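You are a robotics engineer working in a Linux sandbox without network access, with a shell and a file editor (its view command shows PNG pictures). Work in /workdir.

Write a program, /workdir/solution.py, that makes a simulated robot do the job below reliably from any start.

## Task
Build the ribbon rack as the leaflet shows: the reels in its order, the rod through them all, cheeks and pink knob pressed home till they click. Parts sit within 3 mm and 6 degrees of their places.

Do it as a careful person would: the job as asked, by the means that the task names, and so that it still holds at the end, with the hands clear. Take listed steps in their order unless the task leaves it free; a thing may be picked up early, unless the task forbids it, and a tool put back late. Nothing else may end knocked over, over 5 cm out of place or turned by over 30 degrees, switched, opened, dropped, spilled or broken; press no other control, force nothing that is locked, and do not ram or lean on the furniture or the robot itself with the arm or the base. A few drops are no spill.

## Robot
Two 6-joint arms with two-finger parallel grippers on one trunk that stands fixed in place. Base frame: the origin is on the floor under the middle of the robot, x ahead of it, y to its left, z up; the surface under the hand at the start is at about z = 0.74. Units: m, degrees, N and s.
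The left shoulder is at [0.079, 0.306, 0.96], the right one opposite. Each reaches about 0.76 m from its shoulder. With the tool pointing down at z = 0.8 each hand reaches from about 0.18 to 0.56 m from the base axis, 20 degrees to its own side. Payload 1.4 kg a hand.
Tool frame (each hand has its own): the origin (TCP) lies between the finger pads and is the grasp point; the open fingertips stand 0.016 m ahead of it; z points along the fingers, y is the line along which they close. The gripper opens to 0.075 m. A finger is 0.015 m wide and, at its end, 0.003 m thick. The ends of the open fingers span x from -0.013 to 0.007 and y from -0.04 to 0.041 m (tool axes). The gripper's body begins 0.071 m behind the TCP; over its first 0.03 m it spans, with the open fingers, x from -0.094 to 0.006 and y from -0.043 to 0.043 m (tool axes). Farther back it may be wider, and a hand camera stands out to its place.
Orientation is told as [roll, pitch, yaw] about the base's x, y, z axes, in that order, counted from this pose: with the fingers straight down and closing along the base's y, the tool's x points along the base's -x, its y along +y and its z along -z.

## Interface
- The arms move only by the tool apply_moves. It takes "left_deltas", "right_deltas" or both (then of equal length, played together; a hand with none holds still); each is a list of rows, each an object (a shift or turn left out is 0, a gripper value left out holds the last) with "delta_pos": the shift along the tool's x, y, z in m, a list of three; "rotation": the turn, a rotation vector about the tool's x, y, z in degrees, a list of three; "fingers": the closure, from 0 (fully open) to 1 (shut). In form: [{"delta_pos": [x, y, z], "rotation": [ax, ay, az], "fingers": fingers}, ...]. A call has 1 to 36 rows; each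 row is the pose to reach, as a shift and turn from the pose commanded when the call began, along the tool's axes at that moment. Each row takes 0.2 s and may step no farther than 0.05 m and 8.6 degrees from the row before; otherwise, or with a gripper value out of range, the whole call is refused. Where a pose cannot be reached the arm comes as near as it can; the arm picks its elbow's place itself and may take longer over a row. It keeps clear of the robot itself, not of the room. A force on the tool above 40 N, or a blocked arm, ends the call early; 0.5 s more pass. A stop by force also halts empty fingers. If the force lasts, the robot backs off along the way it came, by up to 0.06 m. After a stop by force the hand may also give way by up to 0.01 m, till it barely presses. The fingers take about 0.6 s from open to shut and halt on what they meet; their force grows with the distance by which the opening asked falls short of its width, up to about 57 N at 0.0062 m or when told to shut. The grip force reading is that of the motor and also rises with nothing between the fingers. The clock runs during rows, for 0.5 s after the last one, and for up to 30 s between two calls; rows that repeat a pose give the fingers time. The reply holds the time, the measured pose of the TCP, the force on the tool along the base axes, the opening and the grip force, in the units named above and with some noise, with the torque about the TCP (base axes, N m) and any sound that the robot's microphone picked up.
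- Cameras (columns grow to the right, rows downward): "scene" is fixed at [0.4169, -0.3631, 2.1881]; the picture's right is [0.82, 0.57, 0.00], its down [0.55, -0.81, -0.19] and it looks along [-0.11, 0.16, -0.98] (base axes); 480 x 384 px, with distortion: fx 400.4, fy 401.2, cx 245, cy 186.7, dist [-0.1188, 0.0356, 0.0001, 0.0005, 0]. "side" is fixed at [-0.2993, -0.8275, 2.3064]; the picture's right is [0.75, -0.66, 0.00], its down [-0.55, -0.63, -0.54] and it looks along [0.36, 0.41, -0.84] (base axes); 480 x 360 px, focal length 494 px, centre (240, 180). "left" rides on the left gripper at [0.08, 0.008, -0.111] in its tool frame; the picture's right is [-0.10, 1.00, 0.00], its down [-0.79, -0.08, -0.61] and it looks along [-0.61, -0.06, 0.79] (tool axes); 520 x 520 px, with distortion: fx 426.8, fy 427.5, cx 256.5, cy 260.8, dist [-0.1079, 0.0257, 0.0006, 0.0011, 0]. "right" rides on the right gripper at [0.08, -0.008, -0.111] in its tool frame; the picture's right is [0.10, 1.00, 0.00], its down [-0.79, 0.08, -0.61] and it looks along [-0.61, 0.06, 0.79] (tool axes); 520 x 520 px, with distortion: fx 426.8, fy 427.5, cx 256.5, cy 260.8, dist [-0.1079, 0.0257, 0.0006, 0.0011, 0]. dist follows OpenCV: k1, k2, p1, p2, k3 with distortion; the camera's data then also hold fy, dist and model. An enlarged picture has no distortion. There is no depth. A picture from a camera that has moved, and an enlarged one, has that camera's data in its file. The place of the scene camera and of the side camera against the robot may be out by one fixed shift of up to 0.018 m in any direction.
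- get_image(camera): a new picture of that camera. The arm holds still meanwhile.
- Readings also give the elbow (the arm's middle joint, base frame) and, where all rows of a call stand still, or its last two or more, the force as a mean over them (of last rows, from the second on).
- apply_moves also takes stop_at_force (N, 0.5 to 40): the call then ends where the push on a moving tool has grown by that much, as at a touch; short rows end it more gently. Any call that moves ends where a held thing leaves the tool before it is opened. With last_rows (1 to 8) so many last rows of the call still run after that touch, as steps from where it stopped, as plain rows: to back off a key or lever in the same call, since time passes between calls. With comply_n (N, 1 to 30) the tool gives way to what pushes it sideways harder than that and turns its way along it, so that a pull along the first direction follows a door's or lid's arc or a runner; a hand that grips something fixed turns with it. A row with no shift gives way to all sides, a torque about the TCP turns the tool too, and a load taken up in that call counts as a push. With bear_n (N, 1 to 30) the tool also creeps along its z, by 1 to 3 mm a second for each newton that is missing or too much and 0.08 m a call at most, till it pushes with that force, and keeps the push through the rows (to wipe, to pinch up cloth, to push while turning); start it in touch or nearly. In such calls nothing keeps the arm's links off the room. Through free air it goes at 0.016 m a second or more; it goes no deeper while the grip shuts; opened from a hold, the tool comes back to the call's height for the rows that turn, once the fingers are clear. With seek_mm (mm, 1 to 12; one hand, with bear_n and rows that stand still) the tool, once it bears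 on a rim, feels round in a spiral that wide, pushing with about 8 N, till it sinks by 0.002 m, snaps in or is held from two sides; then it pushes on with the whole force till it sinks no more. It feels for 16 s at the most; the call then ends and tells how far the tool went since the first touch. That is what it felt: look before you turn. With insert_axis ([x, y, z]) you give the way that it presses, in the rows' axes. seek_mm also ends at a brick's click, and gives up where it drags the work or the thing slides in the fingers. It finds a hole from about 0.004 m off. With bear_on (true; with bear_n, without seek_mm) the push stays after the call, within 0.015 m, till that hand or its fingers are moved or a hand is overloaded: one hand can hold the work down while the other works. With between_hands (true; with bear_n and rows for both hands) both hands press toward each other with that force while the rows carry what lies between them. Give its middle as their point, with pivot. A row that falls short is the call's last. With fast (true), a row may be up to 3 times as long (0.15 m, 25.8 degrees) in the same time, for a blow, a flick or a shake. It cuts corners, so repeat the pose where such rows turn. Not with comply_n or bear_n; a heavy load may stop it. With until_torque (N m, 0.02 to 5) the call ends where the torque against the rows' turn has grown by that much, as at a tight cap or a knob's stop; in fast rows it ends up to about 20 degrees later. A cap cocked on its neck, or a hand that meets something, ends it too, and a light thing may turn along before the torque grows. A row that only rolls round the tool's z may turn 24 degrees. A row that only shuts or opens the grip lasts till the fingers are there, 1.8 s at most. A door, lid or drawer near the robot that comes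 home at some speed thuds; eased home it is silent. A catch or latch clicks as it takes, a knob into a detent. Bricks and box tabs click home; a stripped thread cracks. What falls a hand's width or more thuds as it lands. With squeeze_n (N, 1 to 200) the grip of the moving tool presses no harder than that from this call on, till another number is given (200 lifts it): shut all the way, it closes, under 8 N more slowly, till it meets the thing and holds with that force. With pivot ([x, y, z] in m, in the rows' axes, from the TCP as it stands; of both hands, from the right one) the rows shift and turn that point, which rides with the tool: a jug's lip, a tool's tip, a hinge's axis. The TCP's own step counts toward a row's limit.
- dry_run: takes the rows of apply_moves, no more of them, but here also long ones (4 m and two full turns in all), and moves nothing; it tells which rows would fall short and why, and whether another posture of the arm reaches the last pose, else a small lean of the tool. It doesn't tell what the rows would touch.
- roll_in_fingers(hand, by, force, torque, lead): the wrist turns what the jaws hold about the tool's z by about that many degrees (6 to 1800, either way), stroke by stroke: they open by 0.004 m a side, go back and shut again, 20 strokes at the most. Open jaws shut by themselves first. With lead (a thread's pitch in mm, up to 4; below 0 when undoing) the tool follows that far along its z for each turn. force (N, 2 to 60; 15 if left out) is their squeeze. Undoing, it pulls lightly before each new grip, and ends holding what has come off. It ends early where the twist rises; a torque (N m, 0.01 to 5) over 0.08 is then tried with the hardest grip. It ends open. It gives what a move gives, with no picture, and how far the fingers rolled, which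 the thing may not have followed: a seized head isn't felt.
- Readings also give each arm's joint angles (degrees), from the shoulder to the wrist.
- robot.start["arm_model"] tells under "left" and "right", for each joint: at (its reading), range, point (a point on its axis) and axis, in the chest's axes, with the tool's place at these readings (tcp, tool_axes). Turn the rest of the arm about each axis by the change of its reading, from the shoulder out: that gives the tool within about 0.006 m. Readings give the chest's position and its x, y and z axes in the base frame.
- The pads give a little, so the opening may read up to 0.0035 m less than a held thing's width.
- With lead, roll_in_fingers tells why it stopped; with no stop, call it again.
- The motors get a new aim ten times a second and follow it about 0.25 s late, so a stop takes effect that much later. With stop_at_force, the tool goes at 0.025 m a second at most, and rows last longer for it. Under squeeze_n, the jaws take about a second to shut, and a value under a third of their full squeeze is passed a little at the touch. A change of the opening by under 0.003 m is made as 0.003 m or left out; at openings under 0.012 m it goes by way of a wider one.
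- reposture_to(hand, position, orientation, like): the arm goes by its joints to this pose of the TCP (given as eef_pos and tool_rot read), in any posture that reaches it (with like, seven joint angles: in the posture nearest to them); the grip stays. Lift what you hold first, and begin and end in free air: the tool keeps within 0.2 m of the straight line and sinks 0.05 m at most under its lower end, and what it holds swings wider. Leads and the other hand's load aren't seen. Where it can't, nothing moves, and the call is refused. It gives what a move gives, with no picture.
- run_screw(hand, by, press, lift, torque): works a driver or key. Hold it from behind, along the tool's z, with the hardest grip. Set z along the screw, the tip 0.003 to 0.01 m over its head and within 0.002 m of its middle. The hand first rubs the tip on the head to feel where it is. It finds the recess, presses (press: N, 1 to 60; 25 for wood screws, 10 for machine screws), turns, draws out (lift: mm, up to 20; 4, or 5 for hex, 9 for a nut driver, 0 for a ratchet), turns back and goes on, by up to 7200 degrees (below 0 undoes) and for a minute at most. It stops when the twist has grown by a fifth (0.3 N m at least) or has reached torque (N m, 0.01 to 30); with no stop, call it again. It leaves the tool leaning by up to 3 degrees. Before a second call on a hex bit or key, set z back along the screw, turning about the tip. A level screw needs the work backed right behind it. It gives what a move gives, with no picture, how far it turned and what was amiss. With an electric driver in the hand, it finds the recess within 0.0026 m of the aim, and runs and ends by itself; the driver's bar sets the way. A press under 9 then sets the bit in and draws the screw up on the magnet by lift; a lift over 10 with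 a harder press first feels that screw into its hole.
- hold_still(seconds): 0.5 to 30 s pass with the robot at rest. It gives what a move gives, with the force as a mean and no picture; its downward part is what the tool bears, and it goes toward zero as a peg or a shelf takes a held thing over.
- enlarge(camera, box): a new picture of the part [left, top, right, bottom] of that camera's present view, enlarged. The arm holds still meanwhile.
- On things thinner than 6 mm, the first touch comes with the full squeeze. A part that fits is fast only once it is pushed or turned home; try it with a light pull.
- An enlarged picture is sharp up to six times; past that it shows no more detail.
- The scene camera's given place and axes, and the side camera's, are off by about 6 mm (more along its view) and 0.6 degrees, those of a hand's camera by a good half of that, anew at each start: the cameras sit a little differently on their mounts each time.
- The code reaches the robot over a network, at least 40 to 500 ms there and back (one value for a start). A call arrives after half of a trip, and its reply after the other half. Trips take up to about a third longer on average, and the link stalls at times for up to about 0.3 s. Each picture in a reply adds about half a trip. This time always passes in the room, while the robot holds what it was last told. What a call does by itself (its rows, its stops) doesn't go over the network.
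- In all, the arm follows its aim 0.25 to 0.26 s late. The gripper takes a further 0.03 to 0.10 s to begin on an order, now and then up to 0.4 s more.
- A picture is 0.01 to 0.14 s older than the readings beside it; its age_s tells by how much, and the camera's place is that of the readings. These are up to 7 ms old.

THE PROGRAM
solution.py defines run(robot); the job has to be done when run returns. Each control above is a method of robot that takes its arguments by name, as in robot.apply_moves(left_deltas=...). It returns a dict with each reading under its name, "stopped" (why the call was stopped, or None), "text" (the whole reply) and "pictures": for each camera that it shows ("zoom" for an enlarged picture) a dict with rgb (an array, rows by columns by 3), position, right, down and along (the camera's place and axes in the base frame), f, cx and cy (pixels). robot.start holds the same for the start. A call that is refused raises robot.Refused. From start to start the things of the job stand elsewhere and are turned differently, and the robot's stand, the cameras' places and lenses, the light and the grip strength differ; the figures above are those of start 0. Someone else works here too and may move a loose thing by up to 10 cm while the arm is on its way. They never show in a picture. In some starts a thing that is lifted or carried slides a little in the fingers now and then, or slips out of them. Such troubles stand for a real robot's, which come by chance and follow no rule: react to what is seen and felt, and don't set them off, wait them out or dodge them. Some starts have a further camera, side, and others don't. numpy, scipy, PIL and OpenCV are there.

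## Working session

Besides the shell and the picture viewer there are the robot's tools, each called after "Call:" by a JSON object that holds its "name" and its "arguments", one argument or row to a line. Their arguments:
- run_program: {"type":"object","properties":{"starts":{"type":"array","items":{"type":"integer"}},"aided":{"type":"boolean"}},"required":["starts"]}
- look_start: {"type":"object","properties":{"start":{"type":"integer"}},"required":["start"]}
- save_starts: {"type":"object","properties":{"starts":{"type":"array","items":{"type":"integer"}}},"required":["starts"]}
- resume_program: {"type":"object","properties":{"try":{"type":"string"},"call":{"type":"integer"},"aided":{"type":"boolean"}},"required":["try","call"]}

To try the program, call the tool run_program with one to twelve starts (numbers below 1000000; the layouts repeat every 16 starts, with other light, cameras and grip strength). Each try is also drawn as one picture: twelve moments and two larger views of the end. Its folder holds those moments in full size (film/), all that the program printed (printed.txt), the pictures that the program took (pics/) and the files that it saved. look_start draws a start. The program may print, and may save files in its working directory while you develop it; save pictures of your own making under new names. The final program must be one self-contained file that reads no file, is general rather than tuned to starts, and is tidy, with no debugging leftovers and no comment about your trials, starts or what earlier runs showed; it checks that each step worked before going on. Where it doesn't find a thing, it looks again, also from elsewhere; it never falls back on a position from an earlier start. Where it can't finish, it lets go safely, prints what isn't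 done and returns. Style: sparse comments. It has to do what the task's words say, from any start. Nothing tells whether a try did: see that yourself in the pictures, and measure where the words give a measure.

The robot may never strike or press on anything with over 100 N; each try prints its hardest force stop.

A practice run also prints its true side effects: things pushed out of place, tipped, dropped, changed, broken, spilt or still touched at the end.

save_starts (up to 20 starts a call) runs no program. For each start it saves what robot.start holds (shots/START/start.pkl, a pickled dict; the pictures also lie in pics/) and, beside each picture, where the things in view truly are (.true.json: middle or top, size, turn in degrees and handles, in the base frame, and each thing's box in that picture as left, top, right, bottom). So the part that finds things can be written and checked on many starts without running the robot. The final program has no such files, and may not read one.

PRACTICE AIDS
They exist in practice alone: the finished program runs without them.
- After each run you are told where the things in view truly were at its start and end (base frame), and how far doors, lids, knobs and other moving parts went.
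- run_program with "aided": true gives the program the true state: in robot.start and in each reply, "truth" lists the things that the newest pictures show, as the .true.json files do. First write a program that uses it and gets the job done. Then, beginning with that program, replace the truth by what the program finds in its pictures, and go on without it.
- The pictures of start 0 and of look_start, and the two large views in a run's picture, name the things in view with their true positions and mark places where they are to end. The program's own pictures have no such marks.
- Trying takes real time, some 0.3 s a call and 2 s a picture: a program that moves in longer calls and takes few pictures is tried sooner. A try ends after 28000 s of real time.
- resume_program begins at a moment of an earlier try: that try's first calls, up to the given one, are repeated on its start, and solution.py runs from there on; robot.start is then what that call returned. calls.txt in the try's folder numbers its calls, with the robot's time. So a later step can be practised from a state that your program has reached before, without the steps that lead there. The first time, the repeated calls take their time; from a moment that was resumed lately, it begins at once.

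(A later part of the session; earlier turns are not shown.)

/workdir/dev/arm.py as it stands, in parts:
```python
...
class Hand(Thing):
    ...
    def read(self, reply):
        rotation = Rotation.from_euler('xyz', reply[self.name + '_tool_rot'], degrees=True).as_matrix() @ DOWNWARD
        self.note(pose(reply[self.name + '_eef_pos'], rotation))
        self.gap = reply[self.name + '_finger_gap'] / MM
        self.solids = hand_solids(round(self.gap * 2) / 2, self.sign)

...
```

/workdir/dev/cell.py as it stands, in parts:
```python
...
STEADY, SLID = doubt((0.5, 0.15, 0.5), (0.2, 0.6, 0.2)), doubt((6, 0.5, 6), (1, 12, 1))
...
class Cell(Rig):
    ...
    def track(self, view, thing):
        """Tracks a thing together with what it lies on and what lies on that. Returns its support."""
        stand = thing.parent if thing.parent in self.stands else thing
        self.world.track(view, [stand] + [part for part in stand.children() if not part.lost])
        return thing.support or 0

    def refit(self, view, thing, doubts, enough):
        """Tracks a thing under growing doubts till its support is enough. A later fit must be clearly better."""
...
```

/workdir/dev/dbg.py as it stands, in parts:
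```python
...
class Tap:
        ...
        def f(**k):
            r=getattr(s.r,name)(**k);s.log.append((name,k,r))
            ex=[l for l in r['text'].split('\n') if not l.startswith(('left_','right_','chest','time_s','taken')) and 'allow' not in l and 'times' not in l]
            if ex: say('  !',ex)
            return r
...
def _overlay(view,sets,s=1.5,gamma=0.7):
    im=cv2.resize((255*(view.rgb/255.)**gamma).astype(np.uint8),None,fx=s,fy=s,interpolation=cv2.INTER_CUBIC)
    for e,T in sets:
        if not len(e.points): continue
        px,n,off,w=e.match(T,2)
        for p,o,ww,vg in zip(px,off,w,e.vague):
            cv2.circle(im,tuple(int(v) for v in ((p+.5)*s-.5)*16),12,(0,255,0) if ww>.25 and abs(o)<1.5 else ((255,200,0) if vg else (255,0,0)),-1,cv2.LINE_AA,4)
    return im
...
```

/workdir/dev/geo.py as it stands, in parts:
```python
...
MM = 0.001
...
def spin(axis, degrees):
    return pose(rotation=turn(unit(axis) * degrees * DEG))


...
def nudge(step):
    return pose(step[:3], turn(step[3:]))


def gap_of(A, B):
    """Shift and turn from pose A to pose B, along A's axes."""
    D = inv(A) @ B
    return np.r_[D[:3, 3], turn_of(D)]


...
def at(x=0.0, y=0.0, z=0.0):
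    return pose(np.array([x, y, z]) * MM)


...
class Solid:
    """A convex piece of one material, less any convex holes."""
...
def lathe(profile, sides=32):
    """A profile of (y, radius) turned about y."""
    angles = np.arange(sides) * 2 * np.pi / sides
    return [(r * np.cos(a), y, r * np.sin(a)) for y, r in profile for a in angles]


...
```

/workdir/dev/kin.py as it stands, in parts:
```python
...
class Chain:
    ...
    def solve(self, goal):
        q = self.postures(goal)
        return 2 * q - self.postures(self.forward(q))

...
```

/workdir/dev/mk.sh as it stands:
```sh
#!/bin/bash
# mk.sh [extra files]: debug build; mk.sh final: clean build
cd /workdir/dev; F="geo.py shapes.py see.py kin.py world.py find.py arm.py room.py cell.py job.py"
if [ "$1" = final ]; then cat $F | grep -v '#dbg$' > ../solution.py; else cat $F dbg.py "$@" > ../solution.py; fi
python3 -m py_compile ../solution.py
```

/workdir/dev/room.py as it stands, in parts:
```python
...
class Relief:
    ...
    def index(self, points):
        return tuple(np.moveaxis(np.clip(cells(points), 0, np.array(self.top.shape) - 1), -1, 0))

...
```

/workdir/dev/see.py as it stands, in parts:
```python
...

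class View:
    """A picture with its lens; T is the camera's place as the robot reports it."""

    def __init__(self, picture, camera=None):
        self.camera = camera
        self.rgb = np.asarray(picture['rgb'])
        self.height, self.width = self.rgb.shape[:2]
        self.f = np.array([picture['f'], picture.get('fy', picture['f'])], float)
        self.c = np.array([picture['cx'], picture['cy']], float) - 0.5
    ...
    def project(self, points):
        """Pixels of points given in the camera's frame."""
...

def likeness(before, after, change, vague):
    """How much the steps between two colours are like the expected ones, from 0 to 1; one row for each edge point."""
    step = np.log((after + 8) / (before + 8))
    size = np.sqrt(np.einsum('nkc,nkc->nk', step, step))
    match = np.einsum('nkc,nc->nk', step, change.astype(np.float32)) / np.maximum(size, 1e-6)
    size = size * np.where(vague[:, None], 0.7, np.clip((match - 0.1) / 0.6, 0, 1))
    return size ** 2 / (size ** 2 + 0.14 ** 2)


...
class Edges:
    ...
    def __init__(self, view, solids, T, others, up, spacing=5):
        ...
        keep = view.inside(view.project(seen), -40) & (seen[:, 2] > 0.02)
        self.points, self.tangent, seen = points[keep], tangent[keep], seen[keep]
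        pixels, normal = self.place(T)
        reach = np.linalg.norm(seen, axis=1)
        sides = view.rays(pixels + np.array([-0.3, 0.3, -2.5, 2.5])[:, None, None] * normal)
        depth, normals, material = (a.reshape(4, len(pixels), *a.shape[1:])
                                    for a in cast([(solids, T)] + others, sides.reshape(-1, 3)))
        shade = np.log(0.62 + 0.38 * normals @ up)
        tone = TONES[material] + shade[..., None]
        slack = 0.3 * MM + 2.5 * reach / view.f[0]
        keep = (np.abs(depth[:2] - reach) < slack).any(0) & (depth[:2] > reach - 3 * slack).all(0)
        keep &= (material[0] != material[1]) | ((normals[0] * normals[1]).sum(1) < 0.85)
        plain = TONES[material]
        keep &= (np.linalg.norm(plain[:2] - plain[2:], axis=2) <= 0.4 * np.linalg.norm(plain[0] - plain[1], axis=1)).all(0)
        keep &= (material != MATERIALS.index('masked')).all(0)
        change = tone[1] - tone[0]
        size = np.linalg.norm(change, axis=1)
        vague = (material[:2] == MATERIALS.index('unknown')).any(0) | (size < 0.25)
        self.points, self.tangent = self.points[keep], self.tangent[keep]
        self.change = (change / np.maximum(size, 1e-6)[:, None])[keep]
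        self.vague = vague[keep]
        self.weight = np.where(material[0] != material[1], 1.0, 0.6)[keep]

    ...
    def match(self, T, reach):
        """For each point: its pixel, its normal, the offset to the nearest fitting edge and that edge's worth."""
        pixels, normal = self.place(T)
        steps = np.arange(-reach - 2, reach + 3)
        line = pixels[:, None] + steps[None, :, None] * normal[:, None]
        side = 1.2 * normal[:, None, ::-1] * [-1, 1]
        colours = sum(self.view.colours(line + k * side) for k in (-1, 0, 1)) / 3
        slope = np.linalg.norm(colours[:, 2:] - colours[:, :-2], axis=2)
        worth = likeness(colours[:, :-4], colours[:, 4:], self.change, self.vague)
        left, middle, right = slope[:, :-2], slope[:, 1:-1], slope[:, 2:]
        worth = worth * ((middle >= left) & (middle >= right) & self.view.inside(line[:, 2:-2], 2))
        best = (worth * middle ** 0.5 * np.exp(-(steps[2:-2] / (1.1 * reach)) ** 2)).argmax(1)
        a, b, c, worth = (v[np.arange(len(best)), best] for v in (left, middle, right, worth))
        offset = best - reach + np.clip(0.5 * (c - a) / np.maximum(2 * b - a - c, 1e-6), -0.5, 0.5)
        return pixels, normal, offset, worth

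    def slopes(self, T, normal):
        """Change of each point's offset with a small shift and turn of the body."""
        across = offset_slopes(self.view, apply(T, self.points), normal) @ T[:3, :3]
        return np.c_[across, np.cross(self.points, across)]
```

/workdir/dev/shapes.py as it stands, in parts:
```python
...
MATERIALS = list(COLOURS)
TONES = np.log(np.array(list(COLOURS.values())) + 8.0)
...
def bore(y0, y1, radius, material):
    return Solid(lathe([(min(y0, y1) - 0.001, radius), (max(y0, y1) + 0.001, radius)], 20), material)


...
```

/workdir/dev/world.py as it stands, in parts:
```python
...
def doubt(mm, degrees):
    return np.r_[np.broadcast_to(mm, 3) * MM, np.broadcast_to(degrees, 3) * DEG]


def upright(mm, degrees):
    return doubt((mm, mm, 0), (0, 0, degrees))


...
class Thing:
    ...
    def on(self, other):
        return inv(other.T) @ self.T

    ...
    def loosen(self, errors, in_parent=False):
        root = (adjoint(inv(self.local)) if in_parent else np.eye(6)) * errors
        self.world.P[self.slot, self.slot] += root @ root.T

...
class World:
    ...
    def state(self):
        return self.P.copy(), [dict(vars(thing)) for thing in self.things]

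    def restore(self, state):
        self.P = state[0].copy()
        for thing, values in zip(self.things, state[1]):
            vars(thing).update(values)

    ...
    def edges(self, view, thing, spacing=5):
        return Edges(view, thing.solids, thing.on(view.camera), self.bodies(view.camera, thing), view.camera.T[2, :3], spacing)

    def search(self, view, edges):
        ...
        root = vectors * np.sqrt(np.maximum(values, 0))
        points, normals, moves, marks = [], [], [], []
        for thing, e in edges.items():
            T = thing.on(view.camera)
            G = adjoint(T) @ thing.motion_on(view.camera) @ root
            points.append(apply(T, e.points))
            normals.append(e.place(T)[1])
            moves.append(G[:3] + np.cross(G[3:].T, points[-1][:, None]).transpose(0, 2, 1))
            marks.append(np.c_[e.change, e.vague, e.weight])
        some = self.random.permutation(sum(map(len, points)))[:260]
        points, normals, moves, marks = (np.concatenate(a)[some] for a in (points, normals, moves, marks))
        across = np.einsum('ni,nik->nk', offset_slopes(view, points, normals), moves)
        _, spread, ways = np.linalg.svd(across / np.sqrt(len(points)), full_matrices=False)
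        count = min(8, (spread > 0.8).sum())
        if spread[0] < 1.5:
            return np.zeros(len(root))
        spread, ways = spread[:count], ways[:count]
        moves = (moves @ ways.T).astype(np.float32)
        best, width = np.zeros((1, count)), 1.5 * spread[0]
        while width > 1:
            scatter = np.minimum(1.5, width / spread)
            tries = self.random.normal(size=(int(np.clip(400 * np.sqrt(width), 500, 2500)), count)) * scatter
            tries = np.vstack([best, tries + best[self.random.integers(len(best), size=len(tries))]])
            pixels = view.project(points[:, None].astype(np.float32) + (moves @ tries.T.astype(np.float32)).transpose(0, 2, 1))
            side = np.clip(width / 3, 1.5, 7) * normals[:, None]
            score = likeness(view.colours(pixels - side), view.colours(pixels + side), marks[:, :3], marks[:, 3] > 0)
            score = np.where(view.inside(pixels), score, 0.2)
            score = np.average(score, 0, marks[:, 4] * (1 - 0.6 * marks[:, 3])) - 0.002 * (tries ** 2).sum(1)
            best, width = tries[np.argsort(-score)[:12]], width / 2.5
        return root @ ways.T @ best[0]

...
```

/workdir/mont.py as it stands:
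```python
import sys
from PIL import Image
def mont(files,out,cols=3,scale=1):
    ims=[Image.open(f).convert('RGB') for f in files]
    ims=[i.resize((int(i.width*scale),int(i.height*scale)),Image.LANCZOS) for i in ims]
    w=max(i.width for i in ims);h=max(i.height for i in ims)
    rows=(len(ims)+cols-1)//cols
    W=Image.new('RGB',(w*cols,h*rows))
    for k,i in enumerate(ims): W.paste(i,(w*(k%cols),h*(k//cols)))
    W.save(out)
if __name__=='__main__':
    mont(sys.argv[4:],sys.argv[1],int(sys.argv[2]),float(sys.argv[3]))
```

View /tmp/m.png

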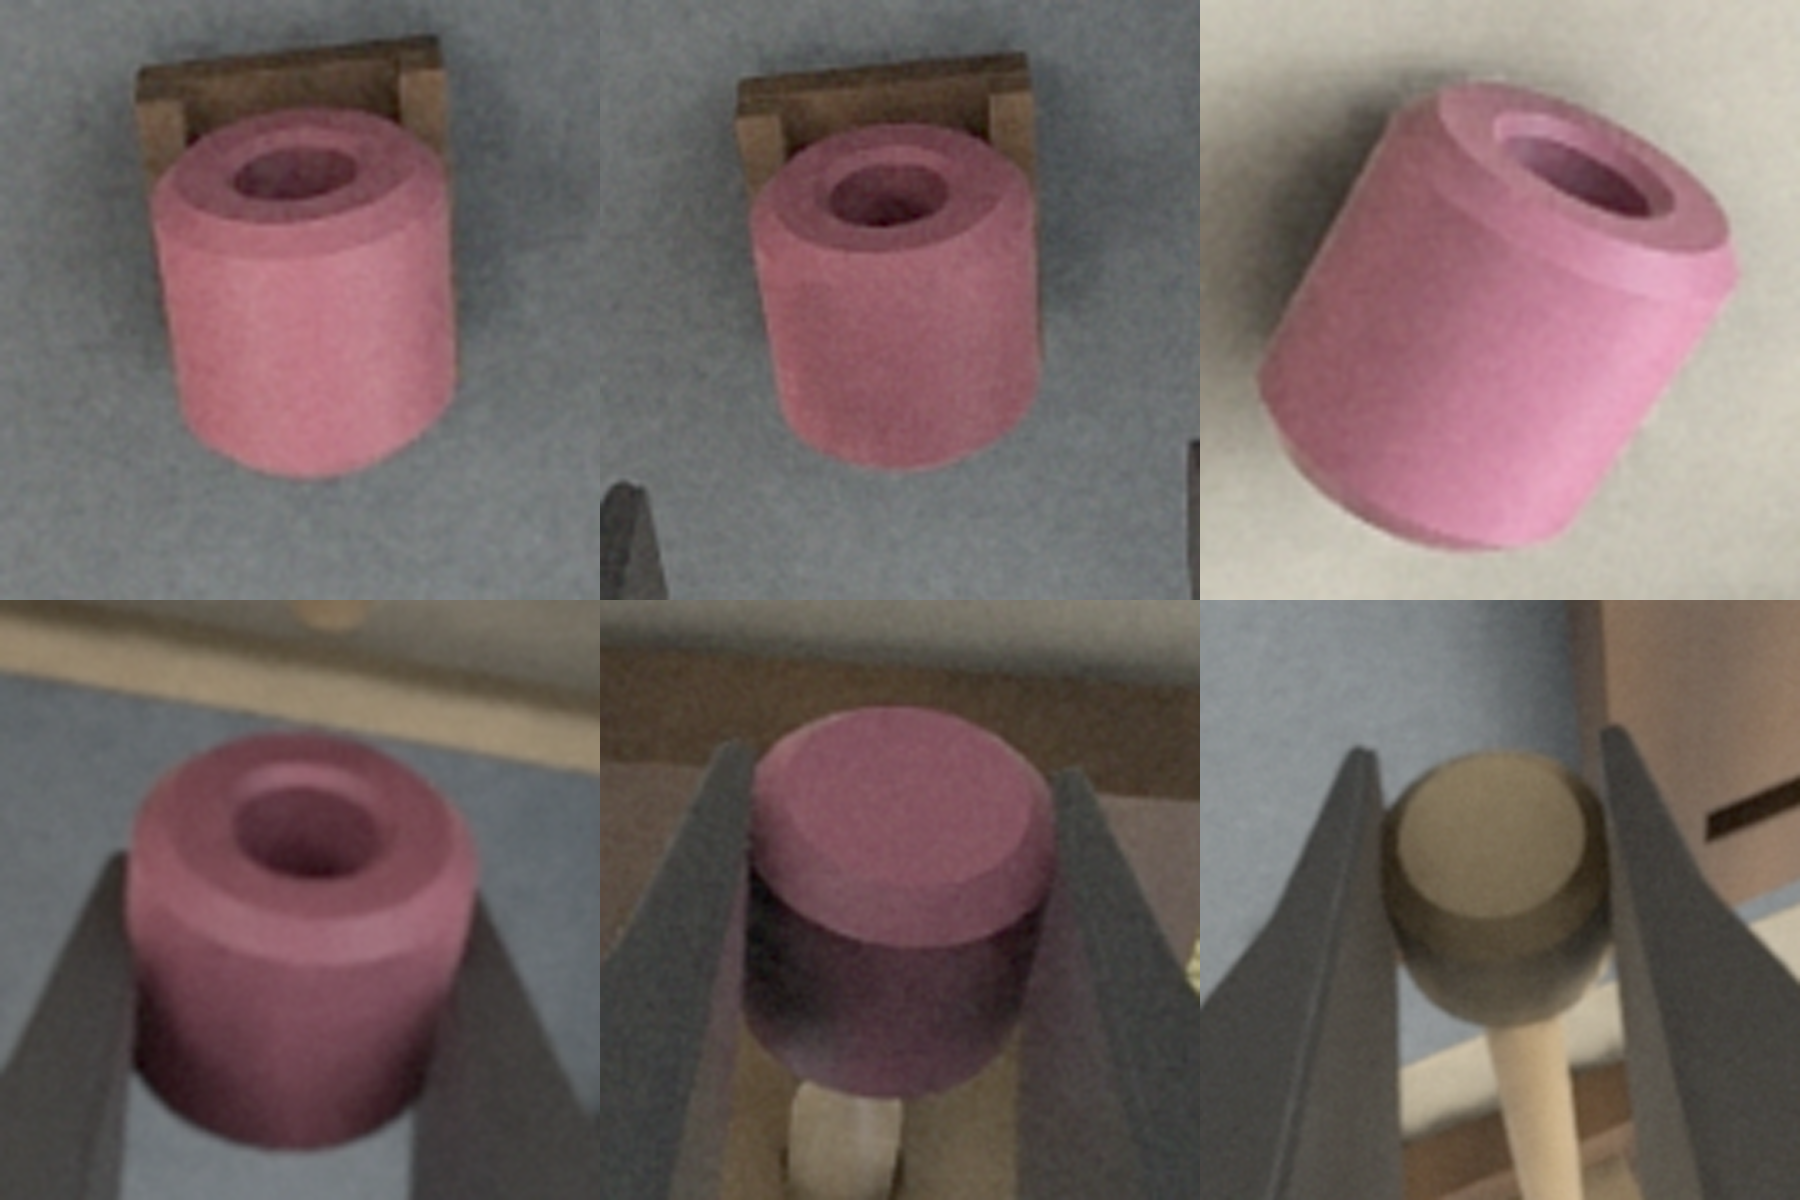

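```bash
cd /workdir/dev; mkdir -p old/v019; cp geo.py shapes.py see.py kin.py world.py find.py arm.py room.py cell.py job.py dbg.py old/v019/; cat > bench.py <<'E'
# tracking benchmark on logged pictures: bench.py TAG
import os,re,sys,pickle
os.environ['NOOV']='1'
import off;off._out=open('/dev/null','w')
from off import *
def cases():
    out=[]
    for run in ['019_start%d'%s for s in (0,4,8,11,13,14)]:
        for l in open(f'/workdir/runs/{run}/out.txt'):
            m=re.match(r'\[(\d+)\] +~(left|right): (.*?)=([\d.]+)',l)
            if m and m[3] not in('left','right'): out.append((run,int(m[1]),m[3]))
    out=sorted(set(out));rs=np.random.default_rng(0);keep=[]
    for c in out:
        p={'knob':1,'rod':.6}.get(c[2],.3 if 'cheek' in c[2] else .12)
        if rs.random()<p and not(c[0].endswith('t0') and c[1]>90) and not(c[0].endswith('t4') and c[1]>50): keep.append(c)
    return keep
def one(c):
    run,n,name=c;j,v=state(run,n);t=[t for t in j.world.things if t.name==name][0];held=t.parent in j.hands
    s0=j.world.state()
    def fit():
        if held: j.refit(v,t,[STEADY,SLID,SLID],.9)
        else: j.refit(v,t,[np.zeros(6),upright(12,4) if t in j.stands else 4*t.kind.slack],.55)
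        return t.support or 0,t.on(v.camera)
    a,T=fit();rs=np.random.default_rng(n);res=[a]
    j.world.restore(s0)
    d=rs.normal(size=6)*(SLID*.7 if held else upright(6,2) if t in j.stands else 2*t.kind.slack)
    t.local=nudge(d)@t.local if held else t.local@nudge(d)
    b,T2=fit();g=gap_of(T,T2)/doubt(1,1);res+=[b,np.linalg.norm(g[:3]),np.hypot(g[3],g[5])]
    j.world.restore(s0);t.solids_=t.solids
    a=rs.uniform(0,6.28);t.local=(at(35,0,10)@t.local if held else t.local@at(45*np.cos(a),45*np.sin(a),0)@spin(Z,25))
    res.append(fit()[0])
    return (name.split()[-1]+('*' if held else ''),res)
if __name__=='__main__':
    from multiprocessing import Pool
    C=cases();R=Pool(2).map(one,C,4);pickle.dump((C,R),open(f'/tmp/bench_{sys.argv[1]}.pkl','wb'))
    for k in sorted({r[0] for r in R}):
        a=np.array([r[1] for r in R if r[0]==k])
        print(f'{k:7s} n={len(a):3d} sup {np.median(a[:,0]):.2f} p10 {np.percentile(a[:,0],10):.2f} min {a[:,0].min():.2f} | again>1.5mm/2deg {np.mean((a[:,2]>1.5)|(a[:,3]>2)):.2f} | wrong sup {np.median(a[:,4]):.2f} p90 {np.percentile(a[:,4],90):.2f}')
E
time OMP_NUM_THREADS=1 python3 bench.py old
```

```text
base    n= 33 sup 0.91 p10 0.74 min 0.64 | again>1.5mm/2deg 0.15 | wrong sup 0.18 p90 0.75
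board   n=  8 sup 0.69 p10 0.61 min 0.55 | again>1.5mm/2deg 0.00 | wrong sup 0.10 p90 0.14
cheek*  n= 21 sup 0.92 p10 0.72 min 0.68 | again>1.5mm/2deg 0.33 | wrong sup 0.70 p90 0.98
knob    n= 14 sup 0.80 p10 0.72 min 0.67 | again>1.5mm/2deg 0.57 | wrong sup 0.36 p90 0.56
knob*   n= 19 sup 0.60 p10 0.40 min 0.29 | again>1.5mm/2deg 0.58 | wrong sup 0.60 p90 0.71
reel*   n=  6 sup 0.78 p10 0.76 min 0.76 | again>1.5mm/2deg 0.17 | wrong sup 0.22 p90 0.54
rod     n=  3 sup 0.78 p10 0.51 min 0.45 | again>1.5mm/2deg 0.67 | wrong sup 0.17 p90 0.20
rod*    n=  6 sup 0.69 p10 0.57 min 0.52 | again>1.5mm/2deg 0.83 | wrong sup 0.40 p90 0.56
real	2m4.767s
user	3m42.931s
sys	0m3.728s
```

```bash
cd /workdir/dev; python3 - <<'E'
import re
s=open('see.py').read()
s=s.replace('''def likeness(before, after, change, vague):
    """How much the steps between two colours are like the expected ones, from 0 to 1; one row for each edge point."""
    step = np.log((after + 8) / (before + 8))
''','''def dimmed(tones, share):
    """Logarithmic colours in which brightness, which shadows change, counts for less by this share."""
    return tones - share * (tones @ np.full((3, 1), 1 / 3, np.float32))


def likeness(before, after, change, vague, share):
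    """How much the steps between two colours are like the expected ones, from 0 to 1; one row for each edge point."""
    step = dimmed(np.log((after + 8) / (before + 8)), share[:, None, None].astype(np.float32))
''')
s=s.replace('''        change = tone[1] - tone[0]
        size = np.linalg.norm(change, axis=1)
        vague = (material[:2] == MATERIALS.index('unknown')).any(0) | (size < 0.25)
''','''        unknown = (material[:2] == MATERIALS.index('unknown')).any(0)
        share = np.clip(np.linalg.norm(dimmed(plain[1] - plain[0], 1), axis=1) * PAR[0], 0, PAR[1]) * ~unknown
        change = dimmed(plain[1] - plain[0] + (shade[1] - shade[0])[:, None] * (1 - PAR[2] * share[:, None]), share[:, None])
        size = np.linalg.norm(change, axis=1)
        vague = unknown | (size < 0.25 - PAR[3] * share)
''')
s=s.replace("        tone = TONES[material] + shade[..., None]\n","")
s=s.replace("self.vague = vague[keep]\n","self.vague, self.share = vague[keep], share[keep]\n")
s=s.replace("self.change, self.vague)","self.change, self.vague, self.share)")
s=s.replace("class View:","import os;PAR=eval(os.environ.get('PAR','3,.7,1,.2'))\nclass View:")
open('see.py','w').write(s)
s=open('world.py').read()
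s=s.replace("np.c_[e.change, e.vague, e.weight]","np.c_[e.change, e.vague, e.weight, e.share]").replace("marks[:, 3] > 0)","marks[:, 3] > 0, marks[:, 5])")
open('world.py','w').write(s)
s=open('bench.py').read()
s=s.replace("""out.append((run,int(m[1]),m[3]))
""","""out+=[(run,int(m[1]),k) for k in [m[3]]+re.findall(r'(rod|knob|[a-z]+ cheek|[a-z]+ reel)=0.[3-9]',l)[:(m[3]!='base')*9]]
""").replace("{'knob':1,'rod':.6}.get(c[2],.3 if 'cheek' in c[2] else .12)","{'knob':.6,'rod':.45}.get(c[2],.2 if 'cheek' in c[2] else .1 if c[2]=='base' else .06)")
open('bench.py','w').write(s)
E
./mk.sh; export OMP_NUM_THREADS=1; time PAR=0,0,0,0 python3 bench.py old; time python3 bench.py a
```

```text
base    n= 22 sup 0.78 p10 0.67 min 0.64 | again>1.5mm/2deg 0.18 | wrong sup 0.20 p90 0.32
board   n=  6 sup 0.61 p10 0.56 min 0.53 | again>1.5mm/2deg 0.17 | wrong sup 0.11 p90 0.14
cheek   n=  6 sup 0.89 p10 0.83 min 0.78 | again>1.5mm/2deg 0.83 | wrong sup 0.07 p90 0.12
cheek*  n= 20 sup 0.92 p10 0.85 min 0.68 | again>1.5mm/2deg 0.35 | wrong sup 0.81 p90 0.98
knob    n= 14 sup 0.78 p10 0.69 min 0.66 | again>1.5mm/2deg 0.50 | wrong sup 0.14 p90 0.56
knob*   n=  8 sup 0.53 p10 0.38 min 0.30 | again>1.5mm/2deg 0.50 | wrong sup 0.36 p90 0.71
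reel    n=  4 sup 0.92 p10 0.79 min 0.74 | again>1.5mm/2deg 0.25 | wrong sup 0.16 p90 0.22
reel*   n=  2 sup 0.87 p10 0.86 min 0.86 | again>1.5mm/2deg 0.00 | wrong sup 0.14 p90 0.21
rod     n= 13 sup 0.78 p10 0.32 min 0.00 | again>1.5mm/2deg 0.85 | wrong sup 0.12 p90 0.26
rod*    n=  5 sup 0.65 p10 0.40 min 0.24 | again>1.5mm/2deg 0.80 | wrong sup 0.33 p90 0.59
base    n= 22 sup 0.80 p10 0.67 min 0.64 | again>1.5mm/2deg 0.14 | wrong sup 0.11 p90 0.43
board   n=  6 sup 0.66 p10 0.53 min 0.46 | again>1.5mm/2deg 0.00 | wrong sup 0.05 p90 0.14
cheek   n=  6 sup 0.88 p10 0.81 min 0.79 | again>1.5mm/2deg 0.83 | wrong sup 0.03 p90 0.06
cheek*  n= 20 sup 0.89 p10 0.75 min 0.72 | again>1.5mm/2deg 0.50 | wrong sup 0.70 p90 0.92
knob    n= 14 sup 0.87 p10 0.82 min 0.81 | again>1.5mm/2deg 0.57 | wrong sup 0.04 p90 0.36
knob*   n=  8 sup 0.74 p10 0.66 min 0.64 | again>1.5mm/2deg 0.38 | wrong sup 0.65 p90 0.77
reel    n=  4 sup 0.91 p10 0.83 min 0.80 | again>1.5mm/2deg 0.00 | wrong sup 0.05 p90 0.12
reel*   n=  2 sup 0.85 p10 0.82 min 0.81 | again>1.5mm/2deg 0.00 | wrong sup 0.47 p90 0.80
rod     n= 13 sup 0.96 p10 0.50 min 0.00 | again>1.5mm/2deg 0.62 | wrong sup 0.04 p90 0.19
rod*    n=  5 sup 0.68 p10 0.60 min 0.58 | again>1.5mm/2deg 0.80 | wrong sup 0.48 p90 0.78
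real	2m30.873s
user	4m10.042s
sys	0m4.190s

real	2m9.380s
user	3m53.932s
sys	0m3.535s
```

```bash
cd /workdir/dev; cat > dims.py <<'E'
import os,sys
os.environ['NOOV']='1'
import off;off._out=open('/dev/null','w')
from off import *
from scipy.optimize import minimize
which=sys.argv[1]
if which=='knob':
    C=[('019_start8',n) for n in (173,184,280,295,319)]+[('019_start11',n) for n in (188,248,253,261,283)]+[('019_start13',174),('019_start14',177)]
    def solids(p): return [Solid(lathe([(-p[0],p[1]),(-p[0]+p[2],p[3]),(p[0]-p[4],p[3]),(p[0],p[5])],24),'pink',[bore(-5,p[0],p[6],'pink')])]
    p0=np.array([12,9.6,2.5,12,2.5,9.6,5.5]);fixed=[3]
else:
    C=[('019_start8',n) for n in (209,211,216,224,287,289)]+[('019_start11',n) for n in (201,203,210,224,255,257)]+[('019_start14',187)]
    def solids(p): return [Solid(lathe([(-216.5,p[6]),(-216.5+p[7],5),(-p[0],5)],20),'pine'),Solid(lathe([(-p[0],p[1]),(-p[0]+p[2],p[3]),(10.5-p[4],p[3]),(10.5,p[5])],24),'pine')]
    p0=np.array([10.5,10.5,1.5,12,3,9,2,9]);fixed=[]
S=[]
for c in C:
    j,v=state(*c);t=getattr(j,which);held=t.parent in j.hands
    j.refit(v,t,[SLID,SLID] if held else [3*t.kind.slack],.99);S.append((j,v,t))
def cost(p):
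    tot=[]
    for j,v,t in S:
        t.solids=solids(p);e=j.world.edges(v,t,2);T=t.on(v.camera)
        for it in range(3):
            _,n,o,w=e.match(T,3);J=e.slopes(T,n);w=w*e.weight/(1+o**2)
            T=T@nudge(np.linalg.solve(J.T@(J*w[:,None])+np.diag(1/doubt(2,(3,.01,3))**2),J.T@(w*o)))
        _,n,o,w=e.match(T,3);tot.append(np.average(np.minimum(w*2,1)*np.exp(-o**2/1.5),weights=e.weight*np.where(e.vague,.4,1)))
    return -np.mean(tot)
p=p0.astype(float);best=cost(p);print(round(best,3))
for d in (.8,.4,.4,.2):
    for k in range(len(p)):
        if k in fixed: continue
        for sg in (1,-1):
            q=p.copy();q[k]+=sg*d;c=cost(q)
            if c<best-.001: p,best=q,c;break
    print(p,round(best,3),flush=True)
ims=[]
for j,v,t in S[:12]:
    t.solids=solids(p);t.loosen(doubt(1,2));j.world.track(v,[t]);im=off._overlay(v,[(j.world.edges(v,t,3),t.on(v.camera))],3);x,y=(v.project(t.on(v.camera)[:3,3])*3).astype(int)
    ims.append(np.pad(im,((200,200),(200,200),(0,0)))[y:y+400,x:x+400])
cv2.imwrite(f'/tmp/{which}.png',np.vstack([np.hstack(ims[i:i+4]) for i in (0,4,8)])[...,::-1])
E
export OMP_NUM_THREADS=1; (python3 dims.py knob > /tmp/k.txt 2>&1 &  python3 dims.py rod > /tmp/r.txt 2>&1; wait); cat /tmp/k.txt /tmp/r.txt
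```

```text
Traceback (most recent call last):
  File "/workdir/dev/dims.py", line 17, in <module>
    j,v=state(*c);t=getattr(j,which);held=t.parent in j.hands
        ~~~~~^^^^
  File "/workdir/dev/off.py", line 24, in state
    L,S=_logs[run];f=Fake.__new__(Fake);f.start=L[0][2];j=Job(Tap(f));unsnap(j.world,S[n]);j.outline=S[n]['outline']
                                                                                     ~^^^
KeyError: 188
-0.573
[11.3 10.5  1.5 12.   3.   9.   2.   9. ] -0.583
[11.3 10.5  1.5 12.   3.4  9.   2.4  9. ] -0.592
[11.3 10.5  1.5 12.   3.4  9.   2.4  9. ] -0.592
[11.3 10.5  1.5 11.8  3.4  9.   2.4  9. ] -0.594
```

```bash
cd /workdir/dev; sed -i 's/(188,248,/(187,248,/' dims.py; ls ../runs/019_start11/ov_18* | tr '\n' ' '; sed -i "s/(187,248,/($(ls ../runs/019_start11/ov_18* | tail -1 | sed 's/.*ov_//;s/.jpg//'),248,/" dims.py; python3 dims.py knob; python3 ../mont.py /tmp/m.png 1 0.75 /tmp/knob.png /tmp/rod.png
```

```text
../runs/019_start11/ov_182.jpg ../runs/019_start11/ov_185.jpg ../runs/019_start11/ov_187.jpg -0.725
[12.   9.6  2.5 12.   2.5  9.6  5.5] -0.725
[12.   9.6  2.5 12.   2.5  9.6  5.1] -0.728
[12.   9.6  2.5 12.   2.5  9.6  5.1] -0.728
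[12.   9.6  2.5 12.   2.5  9.6  5.1] -0.728
```

View /tmp/m.png

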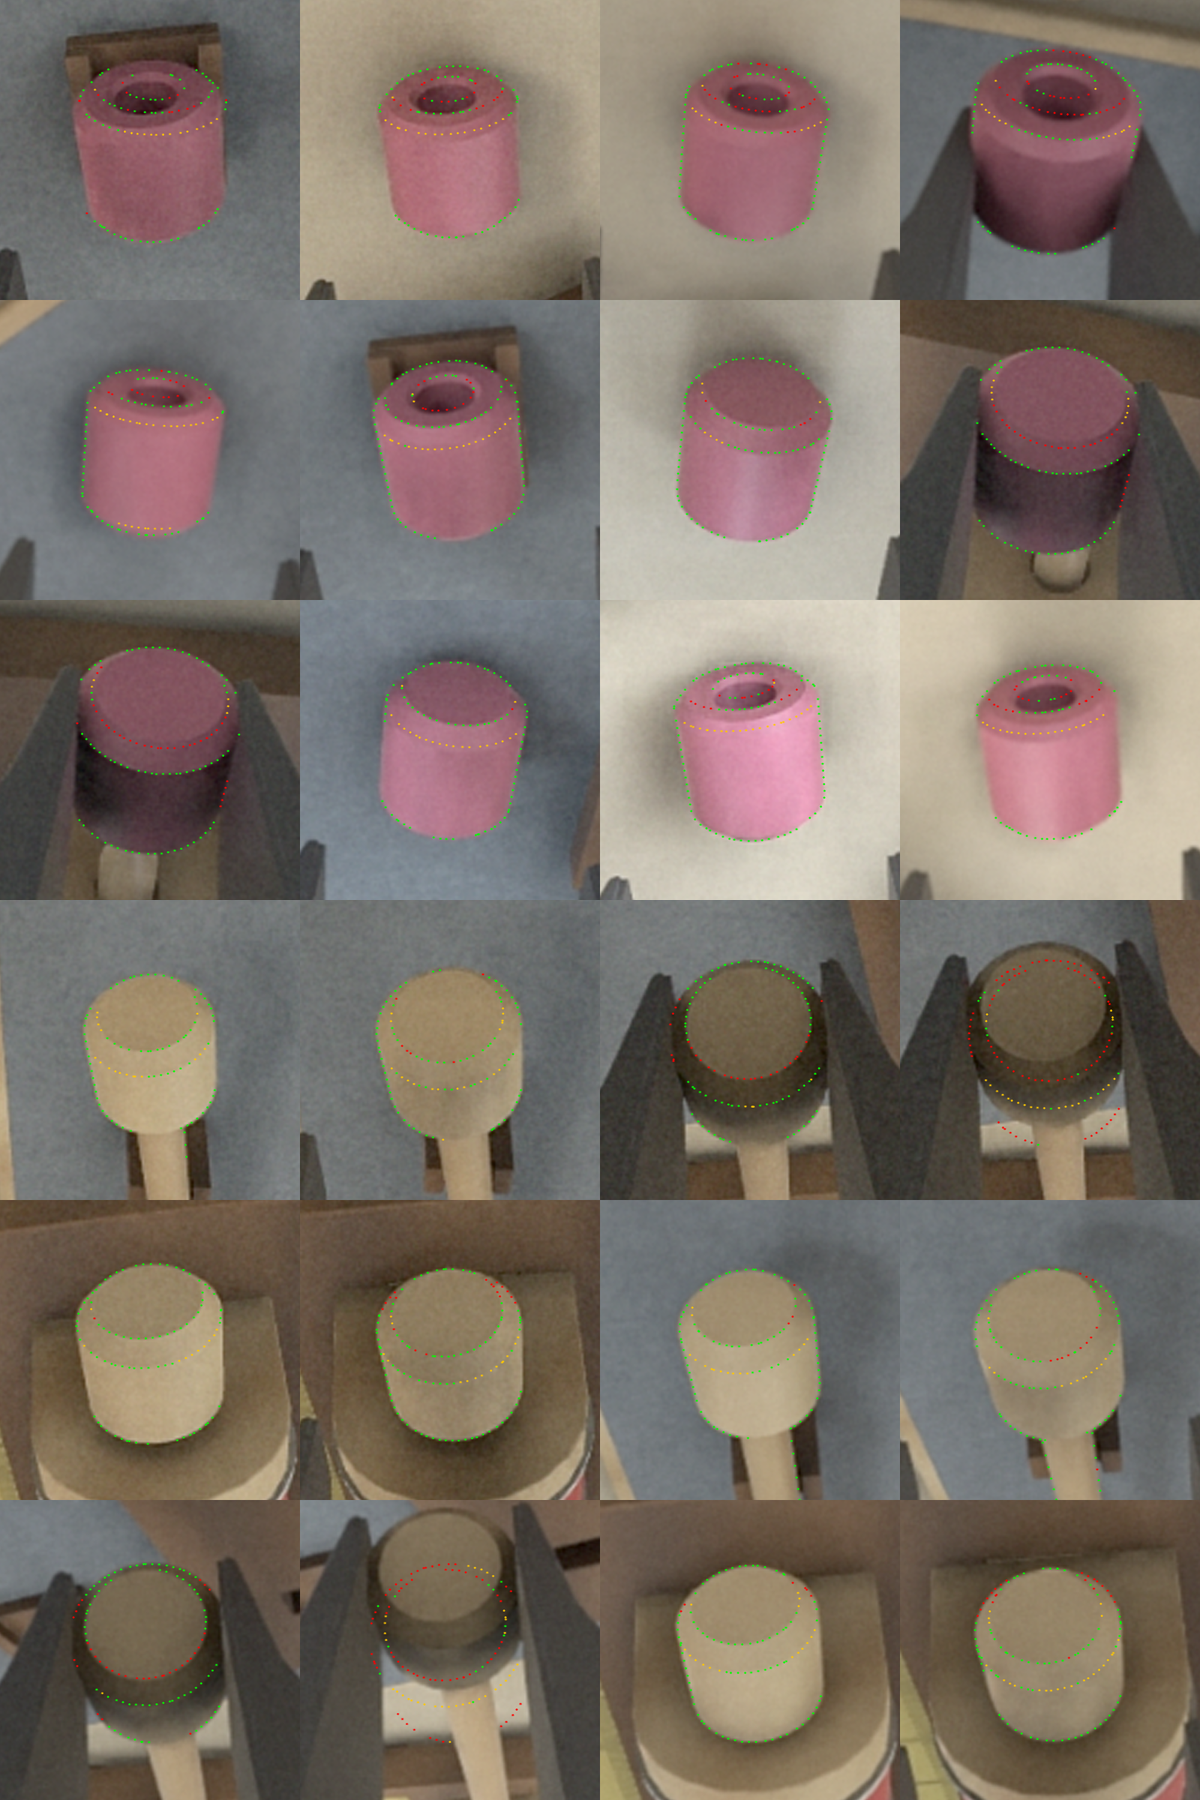

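```bash
cd /workdir/dev; python3 - <<'E'
s=open('see.py').read()
s=s.replace('''        keep = (np.abs(depth[:2] - reach) < slack).any(0) & (depth[:2] > reach - 3 * slack).all(0)
''','''        behind = (np.minimum(depth, 9) - reach)[:2] * np.maximum(np.abs((normals * sides).sum(2))[:2], 0.06)
        keep = (np.abs(behind) < slack).any(0) & (behind > -2 * slack).all(0)
''').replace("slack = 0.3 * MM + 2.5 * reach / view.f[0]","slack = 0.2 * MM + 1.5 * reach / view.f[0]")
open('see.py','w').write(s)
s=open('dims.py').read()
s=s.replace("[bore(-5,p[0],p[6],'pink')])]","[bore(-5,p[0]-p[7],p[6],'pink'),Solid(lathe([(p[0]-p[7],p[6]),(p[0]+.001,p[6]+p[7])],20),'pink')])]").replace("[12,9.6,2.5,12,2.5,9.6,5.5]","[12,9.4,2.8,12,1.4,10.6,5.1,1.2]")
s=s.replace("p0=np.array([10.5,10.5,1.5,12,3,9,2,9])","p0=np.array([11,10.5,1.5,12,3,9,2.2,9])")
open('dims.py','w').write(s)
E
./mk.sh;export OMP_NUM_THREADS=1; (python3 dims.py knob > /tmp/k.txt 2>&1 &  python3 dims.py rod > /tmp/r.txt 2>&1; wait); cat /tmp/k.txt /tmp/r.txt; python3 ../mont.py /tmp/m.png 1 0.75 /tmp/knob.png /tmp/rod.png
```

```text
-0.756
[12.   9.4  2.8 12.   1.4 10.6  5.1  1.2] -0.756
[12.   9.4  2.8 12.   1.8 10.2  5.1  1.2] -0.774
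[12.   9.4  2.8 12.   2.2 10.2  5.1  1.2] -0.776
[12.   9.2  2.8 12.   2.  10.   4.9  1.2] -0.792
-0.749
[11.  10.5  1.5 12.   3.   9.   3.   9. ] -0.752
[11.  10.5  1.5 12.   3.   9.   3.   9. ] -0.752
[11.  10.5  1.5 12.   3.   9.   3.   9. ] -0.752
[11.  10.5  1.5 12.   3.   9.   3.   9. ] -0.752
```

View /tmp/m.png

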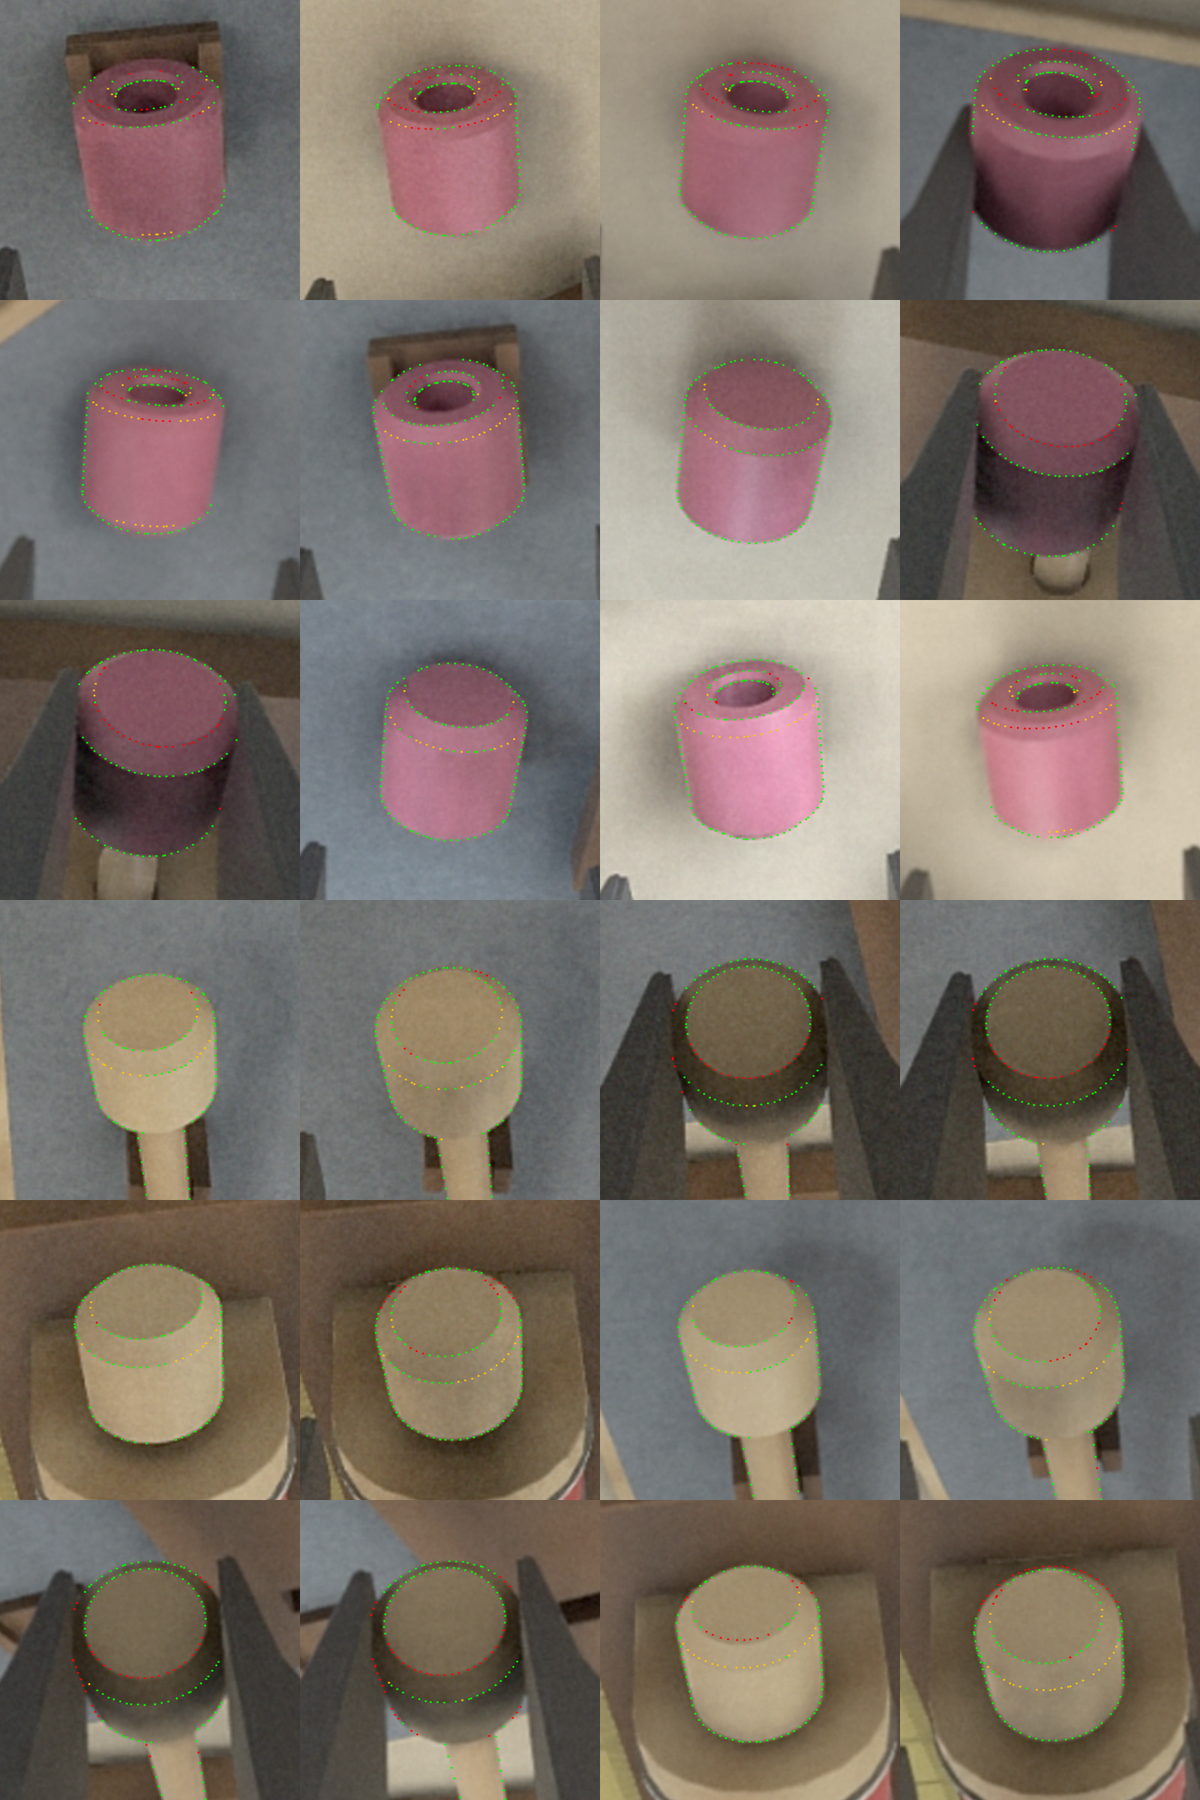

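```bash
cd /workdir/dev; python3 - <<'E'
s=open('see.py').read()
s=s.replace('''        keep &= (material[0] != material[1]) | ((normals[0] * normals[1]).sum(1) < 0.85)
''','''        flatness = (normals[0] * normals[1]).sum(1) * (material[0] == material[1])
        keep &= flatness < 0.85
''').replace("vague = unknown | (size < 0.25 - PAR[3] * share)","vague = unknown | (flatness > 0.5) | (size < 0.25 - PAR[3] * share)")
open('see.py','w').write(s)
s=open('dims.py').read()
s=s.replace("[12,9.4,2.8,12,1.4,10.6,5.1,1.2]","[12,9.2,2.8,12,2,10,5,1.2]")
open('dims.py','w').write(s)
E
./mk.sh;export OMP_NUM_THREADS=1; (python3 dims.py knob > /tmp/k.txt 2>&1 &  python3 dims.py rod > /tmp/r.txt 2>&1; wait); cat /tmp/k.txt /tmp/r.txt
```

```text
-0.815
[12.   9.2  2.8 12.   2.  10.   5.   1.2] -0.815
[12.   9.2  2.8 12.   2.  10.   5.   1.2] -0.815
[12.   9.2  2.8 12.   2.  10.   5.   1.2] -0.815
[12.   9.2  2.8 12.   2.  10.   5.   1.2] -0.815
-0.808
[11.  10.5  1.5 12.   3.   9.   3.   9. ] -0.81
[11.  10.5  1.5 12.   3.   9.   3.   9.4] -0.811
[11.  10.5  1.5 12.   3.   9.   3.   9.4] -0.811
[11.  10.5  1.5 12.   3.   9.   3.   9.4] -0.811
```

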